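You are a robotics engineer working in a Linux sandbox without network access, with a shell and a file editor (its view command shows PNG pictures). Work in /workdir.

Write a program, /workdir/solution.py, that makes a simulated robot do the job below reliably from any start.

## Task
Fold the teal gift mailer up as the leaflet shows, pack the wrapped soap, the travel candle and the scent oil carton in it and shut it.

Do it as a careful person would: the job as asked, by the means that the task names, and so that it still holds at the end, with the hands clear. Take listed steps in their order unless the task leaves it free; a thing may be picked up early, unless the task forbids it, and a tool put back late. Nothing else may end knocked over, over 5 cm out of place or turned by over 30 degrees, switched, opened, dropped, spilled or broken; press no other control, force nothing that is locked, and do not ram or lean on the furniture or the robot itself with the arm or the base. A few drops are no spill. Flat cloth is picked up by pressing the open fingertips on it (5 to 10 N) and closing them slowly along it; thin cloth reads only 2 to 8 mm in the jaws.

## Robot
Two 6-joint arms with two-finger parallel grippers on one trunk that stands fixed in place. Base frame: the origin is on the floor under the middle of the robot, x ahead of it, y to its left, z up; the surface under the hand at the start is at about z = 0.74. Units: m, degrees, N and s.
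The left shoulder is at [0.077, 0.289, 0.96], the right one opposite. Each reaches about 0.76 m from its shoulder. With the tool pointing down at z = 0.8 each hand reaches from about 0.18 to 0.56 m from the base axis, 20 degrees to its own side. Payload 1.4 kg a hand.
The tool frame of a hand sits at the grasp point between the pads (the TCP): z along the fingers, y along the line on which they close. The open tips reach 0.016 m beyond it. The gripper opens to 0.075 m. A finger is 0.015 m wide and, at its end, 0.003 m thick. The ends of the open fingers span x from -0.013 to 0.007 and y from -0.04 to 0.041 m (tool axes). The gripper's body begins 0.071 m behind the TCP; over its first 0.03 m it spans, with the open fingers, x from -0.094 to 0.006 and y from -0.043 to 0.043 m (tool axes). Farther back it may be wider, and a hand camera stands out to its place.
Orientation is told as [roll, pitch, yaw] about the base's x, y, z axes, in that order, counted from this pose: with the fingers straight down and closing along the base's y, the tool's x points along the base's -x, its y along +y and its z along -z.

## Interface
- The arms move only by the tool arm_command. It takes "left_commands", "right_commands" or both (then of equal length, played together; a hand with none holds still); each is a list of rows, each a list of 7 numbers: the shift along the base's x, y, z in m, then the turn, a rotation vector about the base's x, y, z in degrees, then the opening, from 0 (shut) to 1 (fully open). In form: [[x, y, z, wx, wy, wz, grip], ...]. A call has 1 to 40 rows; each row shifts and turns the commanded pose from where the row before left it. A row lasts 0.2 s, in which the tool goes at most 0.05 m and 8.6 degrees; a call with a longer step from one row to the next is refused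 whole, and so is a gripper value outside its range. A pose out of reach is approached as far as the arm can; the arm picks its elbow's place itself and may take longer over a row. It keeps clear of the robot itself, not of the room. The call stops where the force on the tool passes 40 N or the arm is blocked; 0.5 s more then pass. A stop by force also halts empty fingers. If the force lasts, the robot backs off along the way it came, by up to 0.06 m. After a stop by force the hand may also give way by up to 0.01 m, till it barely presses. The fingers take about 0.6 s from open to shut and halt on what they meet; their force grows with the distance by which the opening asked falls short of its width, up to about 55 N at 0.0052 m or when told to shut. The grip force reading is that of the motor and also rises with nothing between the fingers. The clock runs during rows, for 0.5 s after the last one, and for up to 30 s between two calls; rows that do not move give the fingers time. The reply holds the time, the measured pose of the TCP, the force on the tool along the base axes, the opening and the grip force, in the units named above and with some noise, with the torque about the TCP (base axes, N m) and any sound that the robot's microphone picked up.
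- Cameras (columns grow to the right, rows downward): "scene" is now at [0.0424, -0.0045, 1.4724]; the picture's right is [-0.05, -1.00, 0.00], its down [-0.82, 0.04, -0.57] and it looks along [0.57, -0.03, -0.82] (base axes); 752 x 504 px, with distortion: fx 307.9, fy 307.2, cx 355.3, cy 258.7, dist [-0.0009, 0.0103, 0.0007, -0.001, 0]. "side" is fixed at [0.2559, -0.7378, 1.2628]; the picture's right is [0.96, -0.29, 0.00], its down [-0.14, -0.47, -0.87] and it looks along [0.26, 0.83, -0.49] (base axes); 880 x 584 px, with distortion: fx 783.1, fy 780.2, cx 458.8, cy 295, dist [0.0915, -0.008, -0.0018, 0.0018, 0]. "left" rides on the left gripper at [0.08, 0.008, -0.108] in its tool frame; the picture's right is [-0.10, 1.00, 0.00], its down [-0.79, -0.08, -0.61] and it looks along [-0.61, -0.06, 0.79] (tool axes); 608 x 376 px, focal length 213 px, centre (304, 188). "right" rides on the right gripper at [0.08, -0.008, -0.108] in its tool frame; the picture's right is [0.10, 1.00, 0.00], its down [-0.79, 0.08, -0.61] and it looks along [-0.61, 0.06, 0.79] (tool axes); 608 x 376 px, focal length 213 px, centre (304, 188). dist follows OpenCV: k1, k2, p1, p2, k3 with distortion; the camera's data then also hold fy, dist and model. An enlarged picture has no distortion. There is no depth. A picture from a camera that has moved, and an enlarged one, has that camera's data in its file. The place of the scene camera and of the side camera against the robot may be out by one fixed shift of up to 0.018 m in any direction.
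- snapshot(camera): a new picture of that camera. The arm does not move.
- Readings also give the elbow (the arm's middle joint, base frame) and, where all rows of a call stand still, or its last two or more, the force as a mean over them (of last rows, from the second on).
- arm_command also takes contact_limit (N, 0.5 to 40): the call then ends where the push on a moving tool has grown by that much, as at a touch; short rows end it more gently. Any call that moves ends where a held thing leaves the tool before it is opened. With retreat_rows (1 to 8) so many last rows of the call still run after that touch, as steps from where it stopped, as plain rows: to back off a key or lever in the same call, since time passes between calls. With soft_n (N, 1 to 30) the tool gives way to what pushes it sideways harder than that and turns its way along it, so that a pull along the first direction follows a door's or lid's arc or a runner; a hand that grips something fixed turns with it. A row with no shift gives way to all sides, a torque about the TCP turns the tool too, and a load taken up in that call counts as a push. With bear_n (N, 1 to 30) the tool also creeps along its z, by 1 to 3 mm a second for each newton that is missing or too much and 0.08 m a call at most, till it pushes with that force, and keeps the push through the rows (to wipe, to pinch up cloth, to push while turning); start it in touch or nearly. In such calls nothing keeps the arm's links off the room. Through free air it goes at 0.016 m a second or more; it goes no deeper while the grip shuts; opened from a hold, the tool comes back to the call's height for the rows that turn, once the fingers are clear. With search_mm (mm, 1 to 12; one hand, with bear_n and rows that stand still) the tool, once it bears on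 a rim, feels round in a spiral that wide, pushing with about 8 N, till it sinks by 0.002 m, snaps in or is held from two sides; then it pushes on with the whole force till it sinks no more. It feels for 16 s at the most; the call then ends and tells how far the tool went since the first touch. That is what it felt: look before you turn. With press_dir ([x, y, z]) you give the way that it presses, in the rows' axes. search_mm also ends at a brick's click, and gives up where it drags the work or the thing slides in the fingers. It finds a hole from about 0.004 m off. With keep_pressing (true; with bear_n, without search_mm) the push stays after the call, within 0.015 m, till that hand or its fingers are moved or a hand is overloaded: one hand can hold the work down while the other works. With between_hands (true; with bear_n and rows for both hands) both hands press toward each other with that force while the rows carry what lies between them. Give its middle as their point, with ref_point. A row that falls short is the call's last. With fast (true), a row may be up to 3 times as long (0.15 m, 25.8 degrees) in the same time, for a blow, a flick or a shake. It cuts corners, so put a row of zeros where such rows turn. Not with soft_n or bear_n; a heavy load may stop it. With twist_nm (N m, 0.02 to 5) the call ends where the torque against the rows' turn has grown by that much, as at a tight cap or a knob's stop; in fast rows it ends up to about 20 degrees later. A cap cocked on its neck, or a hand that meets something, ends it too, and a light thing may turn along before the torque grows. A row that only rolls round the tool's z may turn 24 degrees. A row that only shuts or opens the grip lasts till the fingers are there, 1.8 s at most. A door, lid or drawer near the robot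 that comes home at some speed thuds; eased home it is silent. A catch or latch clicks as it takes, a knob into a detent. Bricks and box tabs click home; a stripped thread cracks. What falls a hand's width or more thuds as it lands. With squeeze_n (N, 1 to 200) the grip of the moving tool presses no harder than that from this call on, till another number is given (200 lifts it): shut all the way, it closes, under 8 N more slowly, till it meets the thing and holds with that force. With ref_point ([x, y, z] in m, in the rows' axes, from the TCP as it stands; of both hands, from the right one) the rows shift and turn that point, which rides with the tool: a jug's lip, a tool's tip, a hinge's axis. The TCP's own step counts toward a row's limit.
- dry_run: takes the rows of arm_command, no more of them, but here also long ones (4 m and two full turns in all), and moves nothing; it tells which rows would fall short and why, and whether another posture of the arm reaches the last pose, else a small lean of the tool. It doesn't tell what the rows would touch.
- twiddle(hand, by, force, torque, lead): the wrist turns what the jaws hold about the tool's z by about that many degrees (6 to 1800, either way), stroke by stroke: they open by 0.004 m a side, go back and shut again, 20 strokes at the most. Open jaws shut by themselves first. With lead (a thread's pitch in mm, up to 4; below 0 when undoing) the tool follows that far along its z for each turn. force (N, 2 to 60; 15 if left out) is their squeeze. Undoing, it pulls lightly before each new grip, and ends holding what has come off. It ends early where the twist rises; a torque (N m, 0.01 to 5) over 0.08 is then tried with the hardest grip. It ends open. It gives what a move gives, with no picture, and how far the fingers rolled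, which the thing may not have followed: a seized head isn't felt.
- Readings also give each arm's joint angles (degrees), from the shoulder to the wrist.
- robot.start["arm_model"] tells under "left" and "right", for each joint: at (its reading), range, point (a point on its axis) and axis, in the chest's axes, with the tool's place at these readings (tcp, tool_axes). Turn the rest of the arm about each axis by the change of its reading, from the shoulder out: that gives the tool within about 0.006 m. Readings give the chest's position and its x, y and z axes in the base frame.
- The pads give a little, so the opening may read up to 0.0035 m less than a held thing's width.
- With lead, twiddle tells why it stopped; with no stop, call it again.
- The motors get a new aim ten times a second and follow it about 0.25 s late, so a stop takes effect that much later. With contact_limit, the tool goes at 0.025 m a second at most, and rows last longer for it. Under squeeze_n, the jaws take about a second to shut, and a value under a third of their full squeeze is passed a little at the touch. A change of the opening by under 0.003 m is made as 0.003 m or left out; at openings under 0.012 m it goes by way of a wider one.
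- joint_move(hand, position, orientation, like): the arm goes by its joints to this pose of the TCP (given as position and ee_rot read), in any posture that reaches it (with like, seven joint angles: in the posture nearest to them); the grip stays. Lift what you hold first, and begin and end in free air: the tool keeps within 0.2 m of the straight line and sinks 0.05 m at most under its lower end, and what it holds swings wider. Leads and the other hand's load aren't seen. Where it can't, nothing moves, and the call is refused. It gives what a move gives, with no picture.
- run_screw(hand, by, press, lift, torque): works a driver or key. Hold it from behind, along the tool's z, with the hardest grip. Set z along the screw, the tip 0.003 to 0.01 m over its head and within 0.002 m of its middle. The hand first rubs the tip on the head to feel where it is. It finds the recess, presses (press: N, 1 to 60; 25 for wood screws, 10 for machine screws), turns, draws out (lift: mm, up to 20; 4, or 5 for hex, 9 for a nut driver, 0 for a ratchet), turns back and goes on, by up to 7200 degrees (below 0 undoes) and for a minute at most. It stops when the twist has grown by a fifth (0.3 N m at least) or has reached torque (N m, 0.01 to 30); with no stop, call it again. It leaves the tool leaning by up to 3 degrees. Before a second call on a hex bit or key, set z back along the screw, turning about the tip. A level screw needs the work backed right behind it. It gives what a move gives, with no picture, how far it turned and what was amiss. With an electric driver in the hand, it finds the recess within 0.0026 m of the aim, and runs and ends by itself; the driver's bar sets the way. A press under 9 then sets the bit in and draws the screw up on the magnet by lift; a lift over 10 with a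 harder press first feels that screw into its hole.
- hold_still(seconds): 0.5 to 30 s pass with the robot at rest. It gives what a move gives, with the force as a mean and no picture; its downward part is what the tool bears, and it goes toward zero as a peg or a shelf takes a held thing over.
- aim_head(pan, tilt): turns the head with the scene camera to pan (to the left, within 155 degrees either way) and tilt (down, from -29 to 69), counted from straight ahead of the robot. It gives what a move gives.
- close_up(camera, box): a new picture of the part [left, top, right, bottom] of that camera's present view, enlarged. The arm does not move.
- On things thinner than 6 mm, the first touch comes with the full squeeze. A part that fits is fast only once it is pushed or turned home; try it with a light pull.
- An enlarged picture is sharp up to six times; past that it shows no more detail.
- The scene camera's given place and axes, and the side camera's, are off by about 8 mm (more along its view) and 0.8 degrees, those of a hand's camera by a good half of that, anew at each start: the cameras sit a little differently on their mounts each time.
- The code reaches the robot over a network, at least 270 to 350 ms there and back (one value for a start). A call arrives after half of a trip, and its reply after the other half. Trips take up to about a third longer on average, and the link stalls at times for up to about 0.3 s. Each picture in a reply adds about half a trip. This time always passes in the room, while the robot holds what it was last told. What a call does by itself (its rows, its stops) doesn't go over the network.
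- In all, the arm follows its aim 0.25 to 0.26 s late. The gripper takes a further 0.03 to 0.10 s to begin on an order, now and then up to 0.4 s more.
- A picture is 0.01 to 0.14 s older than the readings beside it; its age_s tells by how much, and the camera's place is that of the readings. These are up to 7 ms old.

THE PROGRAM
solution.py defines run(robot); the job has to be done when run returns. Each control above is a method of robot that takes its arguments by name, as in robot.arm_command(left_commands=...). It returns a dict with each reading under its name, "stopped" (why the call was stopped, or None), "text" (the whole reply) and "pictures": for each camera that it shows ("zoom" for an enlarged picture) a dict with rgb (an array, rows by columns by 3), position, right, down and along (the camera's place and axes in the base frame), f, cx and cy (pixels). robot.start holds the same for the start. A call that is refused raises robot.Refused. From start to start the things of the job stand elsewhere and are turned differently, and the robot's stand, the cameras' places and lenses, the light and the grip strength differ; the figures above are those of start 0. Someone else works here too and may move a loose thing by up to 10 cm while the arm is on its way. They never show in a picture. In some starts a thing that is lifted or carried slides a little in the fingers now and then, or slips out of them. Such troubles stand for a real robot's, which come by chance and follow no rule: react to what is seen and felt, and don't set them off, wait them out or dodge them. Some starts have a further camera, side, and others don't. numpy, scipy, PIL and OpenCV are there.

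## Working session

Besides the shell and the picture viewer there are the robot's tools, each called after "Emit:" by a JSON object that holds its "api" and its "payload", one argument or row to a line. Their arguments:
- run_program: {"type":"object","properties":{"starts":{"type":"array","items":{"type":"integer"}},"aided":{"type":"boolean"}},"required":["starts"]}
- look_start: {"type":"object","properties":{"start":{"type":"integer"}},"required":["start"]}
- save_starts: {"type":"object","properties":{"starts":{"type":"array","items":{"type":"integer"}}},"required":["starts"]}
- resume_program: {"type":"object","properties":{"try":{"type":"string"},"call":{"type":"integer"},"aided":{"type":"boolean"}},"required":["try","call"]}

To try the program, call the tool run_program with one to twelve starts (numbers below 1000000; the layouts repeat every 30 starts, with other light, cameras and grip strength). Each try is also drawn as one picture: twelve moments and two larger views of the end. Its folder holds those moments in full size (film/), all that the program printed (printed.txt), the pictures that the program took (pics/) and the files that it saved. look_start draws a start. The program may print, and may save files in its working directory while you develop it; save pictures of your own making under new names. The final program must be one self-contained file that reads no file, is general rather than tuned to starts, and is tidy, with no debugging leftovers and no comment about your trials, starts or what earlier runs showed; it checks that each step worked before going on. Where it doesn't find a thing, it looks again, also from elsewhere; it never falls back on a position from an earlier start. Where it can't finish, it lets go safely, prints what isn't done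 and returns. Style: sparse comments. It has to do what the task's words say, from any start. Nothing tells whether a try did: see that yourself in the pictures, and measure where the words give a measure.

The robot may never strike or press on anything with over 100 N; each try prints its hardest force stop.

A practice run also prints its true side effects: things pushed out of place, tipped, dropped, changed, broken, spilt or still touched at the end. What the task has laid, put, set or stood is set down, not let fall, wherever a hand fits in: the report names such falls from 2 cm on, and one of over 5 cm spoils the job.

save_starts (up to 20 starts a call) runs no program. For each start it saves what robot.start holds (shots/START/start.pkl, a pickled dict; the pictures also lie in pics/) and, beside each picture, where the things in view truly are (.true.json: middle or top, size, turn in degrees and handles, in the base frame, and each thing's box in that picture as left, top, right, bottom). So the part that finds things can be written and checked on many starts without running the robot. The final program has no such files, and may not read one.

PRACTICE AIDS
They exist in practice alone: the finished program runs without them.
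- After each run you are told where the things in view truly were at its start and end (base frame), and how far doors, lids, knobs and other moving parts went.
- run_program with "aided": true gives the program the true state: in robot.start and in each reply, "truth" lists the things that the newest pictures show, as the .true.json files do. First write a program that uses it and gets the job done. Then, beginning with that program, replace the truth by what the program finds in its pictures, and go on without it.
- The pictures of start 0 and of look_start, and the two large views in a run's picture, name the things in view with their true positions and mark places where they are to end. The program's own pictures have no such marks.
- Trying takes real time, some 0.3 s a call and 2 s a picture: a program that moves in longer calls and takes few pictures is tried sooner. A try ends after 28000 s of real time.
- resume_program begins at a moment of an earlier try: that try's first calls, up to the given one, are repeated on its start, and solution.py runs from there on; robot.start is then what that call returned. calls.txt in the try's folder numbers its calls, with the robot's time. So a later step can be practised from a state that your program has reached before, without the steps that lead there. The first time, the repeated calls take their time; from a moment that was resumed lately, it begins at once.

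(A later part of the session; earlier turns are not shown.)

```bash
cd /workdir && cat src/b.py && cat src/f.py
```

```text
# ---------------------------------------------------------------- arms

JOINTS = [0, 1, 3, 4, 5, 6]
STIFFNESS = np.radians([80e3, 80e3, 80e3, 10e3, 10e3, 10e3])  # N mm per degree
FRICTION = vec(400, 600, 600, 80, 80, 80)  # N mm
GIVE = 0.08  # how much the links yield under load, as a share of what the motors show
STRAIGHT_ELBOW = 30
TIP = vec(-2.5, 0, 16)  # middle of the fingers' end, in the tool frame
FULL_GAP = 75.0
# Boxes round the gripper's body, the wrist, the camera's stalk and the camera, from the fingertip in tool axes.
BULK = np.array([[(-94, -43, -115), (10, 43, -72)], [(-80, -38, -270), (-4, 38, -115)],
                 [(9, -10, -140), (80, 10, -112)], [(74, -24, -160), (115, 24, -120)]])


class Arm:
    """Kinematics of one arm: as the motors read it, and as it truly stands."""

    def __init__(self, start, side):
        model = start['arm_model'][NAME[side]]
        chest = np.array(start['chest position'])
        self.side = side
        self.zero = np.array(model['at'])[JOINTS]
        self.range = np.array(model['range'])[JOINTS]
        self.limits = np.maximum(self.range.T + [[2], [-2]], vec(-180, -180, STRAIGHT_ELBOW, -180, -180, -180))
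        self.points = 1e3 * (np.array(model['point'])[JOINTS] + chest)
        self.axes = [unit(a) for a in np.array(model['axis'])[JOINTS]]
        self.tcp = 1e3 * (np.array(model['tcp']) + chest)
        self.tool = Rotation.from_matrix(np.array(model['tool_axes']).T).as_matrix()
        self.offsets, self.shift = np.zeros(6), np.zeros(3)
        self.lens_turn, self.lens_shift = np.zeros(3), np.zeros(3)

    def read(self, q):
        """Fingertip, tool axes, Jacobian (per degree) and joint places for these joint angles."""
        rot, move, axes, points = np.eye(3), np.zeros(3), [], []
        for axis, point, angle in zip(self.axes, self.points, q - self.zero):
            axes.append(rot @ axis)
            points.append(rot @ point + move)
            step = turn(axis, angle)
            move = move + rot @ (point - step @ point)
            rot = rot @ step
        axes, points = np.array(axes), np.array(points)
        tip = rot @ (self.tcp + self.tool @ TIP) + move
        jacobian = np.vstack([np.radians(np.cross(axes, tip - points).T), axes.T])
        return tip, rot @ self.tool, jacobian, points

    def true(self, q):
        tip, rot, jacobian, points = self.read(q + self.offsets)
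        return tip + self.shift, rot, jacobian, points + self.shift

    def solve(self, model, tip, rot, q, limits=None):
        """Joint angles for a pose. Where they would pass their limits, the hand leans to keep its tip in place."""
        low, high = self.range.T if limits is None else limits
        q = np.clip(q, low, high)
        for _ in range(30):
            at, axes, jacobian, _ = model(q)
            turns = vec(0.3, 0.15, 0.3)[:, None] * rot.T
            jacobian = np.vstack([jacobian[:3], turns @ jacobian[3:], 0.02 * np.eye(6)])
            error = np.r_[tip - at, turns @ to_rotvec(rot @ axes.T), np.zeros(6)]
            step = np.linalg.lstsq(jacobian, error, rcond=None)[0]
            if (q + step < low).any() or (q + step > high).any():
                step = lsq_linear(jacobian, error, (low - q, high - q), method='bvls').x
            q = q + step * min(1, 25 / (abs(step).max() + 1e-9))
            if abs(step).max() < 0.01:
                break
        return q

    def guess(self, tip):
        out = tip - self.points[0]
        swing = -self.side * np.degrees(np.arctan2(out[1], out[0]))
        return vec(swing, 35, 90, 40, 90, swing)

    def nearest(self, tip, rot):
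        return self.read(self.solve(self.read, tip, rot, self.guess(tip), self.limits))[:2]

    def yielding(self, q, way):
        jacobian = self.true(q)[2]
        return (1 + GIVE) * (np.degrees(jacobian[:3].T) @ way.force + jacobian[3:].T @ way.moment) / STIFFNESS

    def aim(self, way):
        """The joint angles at a waypoint, and those to command so that the hand exerts its load there."""
        q = self.solve(self.true, way.tip, way.rot, self.guess(way.tip), self.limits)
        q = self.solve(self.true, way.tip, way.rot, q, self.limits - self.yielding(q, way))
        return q, np.clip(q + self.yielding(q, way), *self.limits)

    def margin(self, way, obstacles=np.zeros((1, 3))):
        """How comfortably a waypoint is reached, roughly in degrees; negative if it is not."""
        q, told = self.aim(way)
        tip, rot, _, _ = self.true(q)
        miss = np.linalg.norm(np.r_[tip - way.tip, to_rotvec(rot @ way.rot.T)])
        near = ((obstacles - tip) @ rot)[:, None]
        room = np.maximum(BULK[:, 0] - near, near - BULK[:, 1]).max(2).min()
        tip, rot, _, points = self.read(told)
        body = [tip + rot @ p for p in ([105, 0, -140], [-42, 0, -110], [-42, 0, -210])] + [points[3]]
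        slab = min(max(p[0] - 140, p[2] - 880) - r for p, r in zip(body, (25, 65, 40, 45)))
        pole = min(np.hypot(*p[:2]) for p in body) - 130
        return min(abs(told - self.limits).min() - miss, slab / 2, pole / 2, room / 1.5)


class Way:
    """A waypoint: true fingertip place, tool axes, finger gap, and the load to exert there."""

    def __init__(self, tip, rot, gap=0.0, force=(0, 0, 0), moment=(0, 0, 0)):
        self.tip, self.rot, self.gap = np.array(tip, float), rot, gap
        self.force, self.moment = np.array(force, float), np.array(moment, float)

    def but(self, shift=0.0, **changes):
        return Way(**{**vars(self), 'tip': self.tip + shift, **changes})


def difference(start, end):
    """The shift of the TCP and the turn that lead from one pose to another."""
    return np.r_[end[0] - start[0] - (end[1] - start[1]) @ TIP, to_rotvec(end[1] @ start[1].T)]


def between(start, end, share):
    return start[0] + share * (end[0] - start[0]), from_rotvec(share * to_rotvec(end[1] @ start[1].T)) @ start[1]


class Hands:
    """Moves both hands by true poses, and keeps track of what the robot was told."""

    carrying, clicks = False, 0

    def __init__(self, robot):
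        self.robot = robot
        self.state = dict(robot.start)
        self.arms = {s: Arm(robot.start, s) for s in SIDES}
        self.told = {s: self.reading(s) for s in SIDES}
        self.gaps = {s: self.gap(s) for s in SIDES}
        self.trims = {s: 1 for s in SIDES}
        self.goals = {}

    def note(self, reply):
        self.state.update(reply)
        self.clicks += str(reply.get('heard')).count('click')
        return reply

    def reading(self, side):
        rot = Rotation.from_euler('xyz', self.state[NAME[side] + '_ee_rot'], degrees=True).as_matrix() @ DOWN
        return 1e3 * np.array(self.state[NAME[side] + '_position']) + rot @ TIP, rot

    def gap(self, side):
        return min(FULL_GAP, 1e3 * self.state[NAME[side] + '_finger_gap'])

    def joints(self, side):
        arm = self.arms[side]
        return arm.solve(arm.read, *self.reading(side), np.array(self.state[NAME[side] + '_joint angles'])[JOINTS])

    def lag(self, side):
        arm, q = self.arms[side], self.joints(side)
        return q, arm.solve(arm.read, *self.told[side], q) - q

    def pose(self, side):
        q, lag = self.lag(side)
        return self.arms[side].true(q - GIVE * lag)[:2]

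    def tip(self, side):
        return self.pose(side)[0]

    def force(self, side):
        """What the fingertip exerts, from how far the soft joints lag behind their aim."""
        q, lag = self.lag(side)
        lever = np.degrees(self.arms[side].true(q)[2][:3].T)
        return np.linalg.lstsq(lever / FRICTION[:, None], STIFFNESS * lag / FRICTION, rcond=None)[0]

    def rows(self, paths, step):
        """The commanded poses and gaps, row by row, each with the number of its waypoint."""
        def longest(pairs, step, angle):
            steps = np.array([difference(a, b) for a, b in pairs]).reshape(-1, 2, 3)
            return (np.linalg.norm(steps, axis=2) / [step, angle]).max()

        rows, poses = [], dict(self.told)
        for leg in range(max(map(len, paths.values()))):
            ways = {s: path[min(leg, len(path) - 1)] for s, path in paths.items()}
            ends = {s: self.arms[s].read(self.arms[s].aim(way)[1])[:2] for s, way in ways.items()}
            least = int(longest([(poses[s], ends[s]) for s in paths], step, 8)) + 1
            for count in range(least, 4 * least + 4):
                lines = {s: [poses[s]] + [self.arms[s].nearest(*between(poses[s], ends[s], k / count))
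                                          for k in range(1, count)] + [ends[s]] for s in paths}
                if longest([pair for line in lines.values() for pair in zip(line, line[1:])], 49, 8.5) < 1:
                    break
            else:
                raise Halted('there is no smooth way')
            rows += [(leg, {s: (lines[s][k + 1], np.clip(ways[s].gap, 0, FULL_GAP)) for s in paths})
                     for k in range(count)]
            poses.update(ends)
        return rows

    def play(self, rows, **options):
        """One call of the robot. Returns how many rows were done, and why it ended early if it did."""
        sides, commands = list(rows[0][1]), {}
        poses = {s: [self.told[s]] + [row[s][0] for _, row in rows] for s in sides}
        for s in sides:
            commands[NAME[s] + '_commands'] = [
                [*(difference(a, b) / [1e3, 1e3, 1e3, 1, 1, 1]).tolist(), float(row[s][1] / FULL_GAP)]
                for a, b, (_, row) in zip(poses[s], poses[s][1:], rows)]
        idle = {s: self.reading(s) for s in SIDES if s not in sides}
        try:
            reply = self.note(self.robot.arm_command(**commands, **options))
        except self.robot.Refused as why:
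            raise Halted(f'refused: {why}')
        short = {s: why for s in sides for key, why in reply.items() if key.startswith(NAME[s] + ' hand out of reach')}
        trouble = reply['stopped'] or ' '.join(short.values())
        numbers = re.findall(r'row (\d+)', trouble)
        done = min([int(n) for n in numbers] + [len(rows)])
        for s in sides:
            self.told[s], self.gaps[s] = rows[done - 1][1][s]
        for s, why in short.items():
            length = np.linalg.norm(difference(*poses[s][done - 1:done + 1])[:3])
            lack = 1e3 * float((re.findall(r'short by ([\d.]+) m', why) or [0])[0])
            self.told[s], self.trims[s] = between(*poses[s][done - 1:done + 1], max(0, 1 - lack / (length + 0.1))), 0
        for s in SIDES if reply['stopped'] else ():
            self.told[s], self.trims[s] = idle.get(s) or self.reading(s), 0
        return done, trouble

    def move(self, paths, step=35.0, rest=0, patience=3, **options):
        """Play a path (or one waypoint) for each hand named."""
        paths = {s: p if isinstance(p, list) else [p] for s, p in paths.items()}
        bearing = [s for s, goal in self.goals.items() if any(way.force[2] < -10 for way in [goal] + paths.get(s, []))]
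        self.goals.update({s: path[-1] for s, path in paths.items()})
        rows = self.rows(paths, step)
        rows += rows[-1:] * rest
        for first in range(0, len(rows), 40):
            done, trouble = self.play(rows[first:first + 40], **options)
            # Card sliding out of the jaws stops a call, and so may the friction in an arm that bears down hard.
            # Any stop takes the load off both hands.
            strained = [s for s in bearing if re.search(NAME[s] + r' hand\): the force .* at 4[0-5] N', trouble)]
            if patience and (strained or 'left the tool' in trouble and not self.carrying):
                paths = {s: paths.get(s, [])[rows[first + done - 1][0]:] or [goal] for s, goal in self.goals.items()}
                paths.update({s: [way.but(force=0.85 * way.force) for way in paths[s]] for s in strained})
                return self.move(paths, step, rest, patience - 1, **options)
            if trouble:
                raise Halted(trouble)

    def trim(self, side):
        """With the hand at rest in free air, correct the record of what it was told."""
        self.trims[side] += 1
        self.told[side] = between(self.told[side], self.reading(side), max(1 / self.trims[side], 0.1))

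# ---------------------------------------------------------------- looking and moving about

# Where a hand looks at the blank from: along its reach, across it, height; lean back, lean aside, roll.
LOOKOUTS = [(-40, 0, 170, 10, 0, 0), (-60, 60, 110, 35, 25, 50), (20, 40, 70, 10, 35, -70),
            (-110, 0, 80, 42, 0, 0), (-20, -50, 90, 25, -30, -60), (-60, -40, 100, 15, -25, 75),
            (0, 0, 130, 20, 10, 30), (-70, 20, 120, 25, -10, -30)]


def posture(back=0.0, aside=0.0, roll=0.0):
    """Tool axes for a hand that leans toward -X and toward +Y, with its jaws turned from Y by roll."""
    along = -unit([-np.tan(np.radians(back)), np.tan(np.radians(aside)), 1])
    across = unit(np.cross(turn(EZ, roll) @ EY, along))
    return np.c_[across, np.cross(along, across), along]


def slant(side, toward, rise):
    """Tool axes for a low hand that comes from its side, swung toward -X and raised over the table."""
    return turn(EZ, side * toward) @ posture(0, side * (90 - rise))


class Station:
    """The robot at its table: both hands, the head's camera and what is known of the mailer."""

    def __init__(self, robot):
        self.robot, self.hands = robot, Hands(robot)
        self.mailer = self.scene = self.table = self.last_look = None
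        self.tabs, self.wall = {s: 0 for s in SIDES}, None  # the clicks of each side wall, and the one in hand
        self.head_turn, self.head_shift = np.eye(3), np.zeros(3)

    def home(self, side):
        return Way((250, 460 if side == LEFT else -420, 920), DOWN)

    def park(self, *sides):
        ways = {s: Way(*self.hands.pose(s), self.hands.gaps[s]) for s in sides}
        self.hands.move({s: [way.but(max(0, TABLE + 120 - way.tip[2]) * EZ), self.home(s).but(gap=way.gap)]
                         for s, way in ways.items()}, step=45)

    def withdraw(self, side, back=60):
        """Let go, back the hand out along its fingers and raise it."""
        hands = self.hands
        way = Way(*hands.pose(side), hands.gaps[side])
        if hands.gap(side) > 1.5:
            hands.move({side: way}, step=15)
            way.gap = max(way.gap, hands.gap(side) + 14)
        out = way.but(-back * way.rot[:, 2] + (60 - back) * EZ, gap=way.gap and max(way.gap, 60))
        hands.move({side: [way] * 3 + [out, out.but(max(0, TABLE + 100 - out.tip[2]) * EZ)]}, step=25, squeeze_n=200)

    def get_clear(self):
        self.hands.carrying = False
        waiting = sorted(SIDES, key=lambda s: -self.hands.tip(s)[2])
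        for back in (60, 60, 25, 0, 0, -20, 0, 0):
            side = waiting.pop(0)
            try:
                if self.hands.tip(side)[2] < TABLE + 150:
                    self.withdraw(side, back)
                self.park(side)
            except Halted:
                waiting.append(side)
            if not waiting:
                return

    def corrected(self, picture):
        view = View(picture)
        view.rot, view.eye = self.head_turn @ view.rot, view.eye + self.head_shift
        return view

    def close_up(self, box):
        view = self.corrected(self.robot.close_up(camera='scene', box=box)['pictures']['zoom'])
        view.box = box
        return view

    def hand_view(self, side):
        hands = self.hands
        picture = hands.note(self.robot.snapshot(camera=NAME[side]))['pictures'][NAME[side]]
        sighting = Sighting(picture, hands.joints(side), hands.reading(side), hands.gap(side))
        sighting.view.rot, sighting.view.eye = sighting.expected(hands.arms[side])
        return sighting.view

    def enlarge(self, points, border=30):
        """A close-up from the head's camera that takes in these points."""
        pixels, size = self.scene.project(np.array(points)), self.scene.size
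        middle = (pixels.max(0) + pixels.min(0)) / 2
        half = size * np.clip(((np.ptp(pixels, axis=0) / 2 + border * self.scene.f / 800) / size).max(), 0.085, 0.5)
        middle = np.clip(middle, half, size - half)
        return self.close_up([int(v) for v in np.r_[middle - half, middle + half]])

    def picture_of(self, mailer, border=30):
        return self.enlarge(np.vstack(mailer.corners()), border)

    def survey(self):
        """Find the flat blank and set the head's camera right by it."""
        for pan in (6, 30, -20):
            self.hands.note(self.robot.aim_head(pan=pan, tilt=60))
            self.head_turn, self.head_shift = np.eye(3), np.zeros(3)
            self.scene = View(self.robot.snapshot(camera='scene')['pictures']['scene'])
            mailer, score = find_mailer(self.scene, Mailer((400, 100, 0)), range(-180, 180, 4), 450)
            if score < 0.6:
                continue
            view = self.picture_of(mailer)
            rot, eye = view.rot, view.eye
            fit_edges(mailer, view, [20, 12, 8, 6], place=(20, 20, 5))
            share, count = fit_edges(mailer, view, [8, 5, 3, 2, 2], camera=(1, 10))
            if share > 0.7 and count > 200:
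                self.mailer, self.head_turn, self.head_shift = mailer, view.rot @ rot.T, view.eye - eye
                self.table = Table(self.overview(), mailer)
                return
        raise GiveUp('the flat mailer was not found')

    def lookout(self, side, spec, gap):
        arm, (along, across, height, back, aside, roll) = self.hands.arms[side], spec
        out = self.mailer.at(20, 0, 0) - arm.points[0]
        facing = turn(EZ, np.degrees(np.arctan2(out[1], out[0])))
        rot, distance = facing @ posture(back, side * aside, side * roll), np.hypot(*out[:2]) + along
        for _ in range(12):
            tip = vec(*arm.points[0][:2], TABLE) + facing @ vec(distance, side * across, height)
            if arm.margin(Way(tip, rot)) > 5:
                return Way(tip, rot, gap)
            distance += 25 * np.sign(430 - distance)
        return None

    def calibrate_arm(self, side):
        """Learn how the arm truly stands from its own camera's pictures of the blank."""
        hands, arm, sightings = self.hands, self.hands.arms[side], []
        for i, spec in enumerate(LOOKOUTS):
            way = self.lookout(side, spec, 0.0 if i % 2 else FULL_GAP)
            if way is None or len(sightings) >= 6:
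                continue
            hands.move({side: way}, step=45, rest=3)
            picture = hands.note(self.robot.snapshot(camera=NAME[side]))['pictures'][NAME[side]]
            hands.trim(side)
            sighting = Sighting(picture, hands.joints(side), hands.reading(side), hands.gap(side))
            if locate_camera(arm, sighting, self.mailer, rough=len(sightings) < 2):
                sightings.append(sighting)
                fit_arm(arm, sightings)
        self.park(side)
        fingertips = find_fingertips(arm, sightings)
        misfits = fit_arm(arm, sightings, fingertips)
        say('calibrated', side, np.round(misfits, 1), len(fingertips), arm.offsets, arm.shift, arm.lens_shift)  # dev
        return len(fingertips) > 0 and sum(m < 5 for m in misfits) >= 5

    def calibrate(self):
        for _ in range(4):
            try:
                self.park(*SIDES)
                self.survey()
                if all(map(self.calibrate_arm, SIDES)) and fit_edges(
                        self.mailer, self.picture_of(self.mailer), [2], place=(0.1, 0.1, 0.1))[0] > 0.7:
                    return
            except Halted as why:
                say('   HALTED', why)  # dev
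                self.get_clear()
        raise GiveUp('the arms could not be calibrated')

    def overview(self):
        self.scene = self.corrected(self.robot.snapshot(camera='scene')['pictures']['scene'])
        return self.scene

    def look(self, before):
        """With the hands out of the way, see where the mailer is and how it is folded now."""
        m, wall, self.wall = self.mailer, self.wall, None
        done = [s for s in SIDES if m.stands(s) and s != wall]
        fixed = [(name, s) for s in done for name in (*ROLL, 'front ear', 'back ear')]
        fixed += ['base'] + ['front', 'back'] * (len(done) == 2)
        fixed += [('wing', s) for s in SIDES if m.angles['lid'] > 25]
        for attempt in range(4):
            shut = ['lid', 'tuck'] if m.angles['lid'] > 60 and attempt == 0 else []
            creases = [name for name in PANELS if name not in fixed + shut]
            view = self.enlarge(np.vstack(m.corners() + Mailer(m.place, before.angles).corners()), 40)
            dev_keep(self, view, m, before, creases)  # dev
            m = read_creases(m, view, creases)
            share, count = fit_edges(m, view, [2], place=(0.1, 0.1, 0.1))
            dev_seen(self, m, view, share, count)  # dev
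            if share > (0.3 if attempt > 1 else 0.45) and count > 50:
                if wall:
                    self.tabs[wall] = self.hands.clicks if m.stands(wall) else 0
                    m.angles.update(locked(wall) if m.stands(wall) else {})
                self.mailer, self.last_look = m, view
                return
            m = find_mailer(self.overview(), before if attempt % 2 else self.mailer, range(-60, 61, 3), 170)[0]
        raise GiveUp('the mailer is not to be seen')

    def attend(self, side):
        """Count clicks for this side wall, and have the next look tell whether it stands."""
        self.wall, self.hands.clicks = side, self.tabs[side]

    def confirm(self):
        """Make sure that no card has turned up where there was none at the last look."""
        view = self.close_up(self.last_look.box)
        scale = view.f / np.linalg.norm(self.mailer.at(0, 0, 0) - view.eye)
        leaning = [self.mailer.folded({'back': self.mailer.angles['back'] + a}) for a in (-10, 0, 10)]
        known = np.max([self.last_look.teal] + [silhouette(m, view) for m in leaning], 0).astype('uint8')
        known = cv2.dilate(known, np.ones((int(8 * scale),) * 2))
        fresh = cv2.morphologyEx((view.teal > known).astype('uint8'), cv2.MORPH_OPEN, np.ones((3, 3)))
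        if fresh.sum() > 100 * scale ** 2: say('   confirm', fresh.sum() / scale ** 2)  # dev
        if fresh.sum() > 900 * scale ** 2:
            raise Halted('the mailer has moved')
```

```bash
cd /workdir && for r in 085_start110 082_start116; do echo "#### $r"; grep -n "== pack\|goods\| set \|gripped\|calibrated\|confirm" runs/$r/printed.txt | cut -c1-190; done; grep -n "look" runs/082_start116/printed.txt | tail -14 | cut -c1-120
```

```text
#### 085_start110
5:  goods [ 16. -12.   2.]/86 err[-1.  0. -0.] [ -3. -60.   2.]/-0 err[-1.  1. -0.] [-8. 47.  2.]/6 err[ 1. -0. -0.]
#### 082_start116
1:calibrated 1 [1.5 1.9 0.9 1.3 2.2 2.5] 3 [-1.2 -0.2  0.3 -1.4  0.6 -1.6] [-9.9  2.8  2.1] [ 1.6 -0.6  4.3]
2:calibrated -1 [1.2 0.9 2.3 1.2 1.8 1.8] 3 [ 1.2 -0.   0.5  0.5  1.8 -3.5] [ 7.1  8.1 -0.5] [-1.8  0.3  0.9]
81:  goods [-144. -381.    9.]/1 err[-2.  2.  0.] MISSING [-151. -297.    9.]/-4 err[-0.  1.  0.]
82:  goods [-144. -381.    9.]/1 err[-2.  2.  0.] MISSING [-151. -297.    9.]/-4 err[-0.  1.  0.]
83:  goods [-144. -381.    9.]/1 err[-2.  2.  0.] [-147. -468.    9.]/4 err[-2.  5.  0.] [-151. -297.    9.]/-4 err[-0.  1.  0.]
84:== packtravelca1 call 281 t=670
85:  gripped 0.3 0.1 [2.2 0.8 1.4]
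88:  goods [-124. -354.    9.]/-1 err[-2.  1.  0.] MISSING [-151. -296.    9.]/-4 err[-0.  1.  0.]
89:  goods [-124. -354.    9.]/-1 err[-2.  1.  0.] MISSING [-151. -296.    9.]/-4 err[-0.  1.  0.]
90:  goods [-124. -354.    9.]/-1 err[-2.  1.  0.] [-147. -468.    9.]/4 err[-2.  5.  0.] [-151. -296.    9.]/-4 err[-0.  1.  0.]
91:== packtravelca2 call 294 t=694
92:  gripped 49.1 14.4 [ 1.5 -0.2  0.2]
93:  set 49.1 [21.  11.5 10.7] r:[21. 13. 16.] F[ 0.6  0.1 -2.8] | Lto=82 Lin=98 |  
95:  goods [14. 13.  2.]/-65 err[-1.  1. -0.] MISSING [-152. -296.    9.]/-4 err[-0.  1.  0.]
96:  goods [14. 13.  2.]/-65 err[-1.  1. -0.] MISSING [-152. -296.    9.]/-4 err[-0.  1.  0.]
97:  goods [14. 13.  2.]/-65 err[-1.  1. -0.] [-148. -468.    9.]/4 err[-2.  5.  0.] [-152. -296.    9.]/-4 err[-0.  1.  0.]
98:== packscentoil1 call 312 t=729
101:  gripped 23.6 6.7 [-1.5 -1.   0.9]
102:  set 23.6 [-152.  -298.4   14. ] r:[-150. -296.   13.] F[ 0.1 -0.2 -1.2] |  |  
104:  goods [14. 13.  2.]/-65 err[-1.  1. -0.] MISSING [-149. -297.    9.]/80 err[-1.  1.  0.]
105:  goods [14. 13.  2.]/-65 err[-1.  1. -0.] MISSING [-149. -297.    9.]/80 err[-1.  1.  0.]
106:  goods [14. 13.  2.]/-65 err[-1.  1. -0.] [-147. -468.    9.]/4 err[-2.  5.  0.] [-149. -297.    9.]/80 err[-1.  1.  0.]
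107:== packscentoil2 call 327 t=757
108:  gripped 23.6 6.6 [ 0.3 -0.3  1.4]
109:  set 23.6 [-7.  56.9 11.7] r:[-8. 57. 15.] F[ 0.6  0.4 -2.7] |  |  
111:  goods [14. 13.  2.]/-65 err[-1.  1. -0.] MISSING [-7. 56.  2.]/1 err[ 1.  0. -0.]
112:  goods [14. 13.  2.]/-65 err[-1.  1. -0.] MISSING [-7. 56.  2.]/1 err[ 1.  0. -0.]
113:  goods [14. 13.  2.]/-65 err[-1.  1. -0.] [-147. -468.    9.]/4 err[-2.  5.  0.] [-7. 56.  2.]/1 err[ 1.  0. -0.]
114:== packwrappeds1 call 345 t=792
117:  gripped 47.8 14.3 [-2.2 -1.  -0.2]
118:  set 47.9 [-148.5 -466.    13.3] r:[-147. -467.   23.] F[  0.    1.  -10.4] |  |  
120:  goods [14. 13.  2.]/-65 err[-1.  1. -0.] [-147. -456.    9.]/-50 err[-3.  5.  0.] [-7. 56.  2.]/1 err[ 1.  0. -0.]
121:== packwrappeds2 call 359 t=818
122:  gripped 47.9 14.0 [0.4 0.1 0.4]
126:  goods [14. 13.  2.]/-65 err[-1.  1. -0.] [ -95. -331.    9.]/-27 err[-3.  3.  0.] [-7. 56.  2.]/1 err[ 1.  0. -0.]
127:== packwrappeds3 call 372 t=842
128:  gripped 47.8 14.4 [0.6 1.3 0.4]
129:  set 47.8 [ -7.  -43.6  13.6] r:[ -9. -43.  17.] F[ 0.8  0.1 -2.9] |  |  
131:  goods [14. 13.  2.]/-65 err[-1.  1. -0.] [ -5. -42.   2.]/-1 err[-0.  1. -0.] [-7. 56.  2.]/1 err[ 1.  0. -0.]
94:  look 310 [415.4  90.3   2. ] 0.79/250  | off [-0.6 10.3  1. ] 
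103:  look 325 [415.4  90.3   2. ] 0.79/252  | off [-0.6 10.3  1. ] 
110:  look 343 [415.4  90.2   2. ] 0.76/240  | off [-0.6 10.2  1. ] 
119:  look 358 [415.5  90.3   2. ] 0.76/241  | off [-0.5 10.3  1. ] 
125:  look 371 [415.5  90.3   1.9] 0.76/242  | off [-0.5 10.3  0.9] 
130:  look 388 [415.5  90.3   2. ] 0.74/234  | off [-0.5 10.3  1. ] 
139:  look 407 [418.2  89.5   2.2] 0.79/324 lid=-14 tuck=65 | off [-0.8 10.5  1.2] Lto 80!=94 Lin 100!=86
144:  look 436 [417.6  89.9   1.9] 0.71/302 Rwi=92 | off [-0.4 10.9  0.9] Lto 80!=94 Lin 100!=86 Lwi 10!=7
151:  look 464 [426.   83.1  -3.5] 0.72/313 Lwi=81 | off [ 0.  11.1  0.5] Lto 80!=94 Lin 100!=86
156:  look 482 [434.9  73.2 -10.6] 0.70/321 Lwi=84 | off [-0.1 11.2  0.4] Lto 80!=94 Lin 100!=86
159:  look 491 [416.9  49.2   0.6] 0.70/297  | off [-0.1 10.2  0.6] Lto 80!=93 Lin 100!=86 Rto 80!=93 Rin 100!=86
164:  look 509 [424.2  40.4  -5.1] 0.76/323  | off [ 0.2 10.4  0.9] Lto 80!=93 Lin 100!=86 Rto 80!=95
169:  look 535 [424.6  40.6  -4.8] 0.54/187 lid=47 tuck=57 | off [ 0.6 10.6  1.2] Lto 80!=93 Lin 100!=86 Rto 80!=95
178:  look 566 [429.3  35.9  -4.7] 0.57/169 lid=90 tuck=88 | off [ 0.3 10.9  1.3] Lto 80!=93 Lin 100!=86 Rto 80!=95 Rin 
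```

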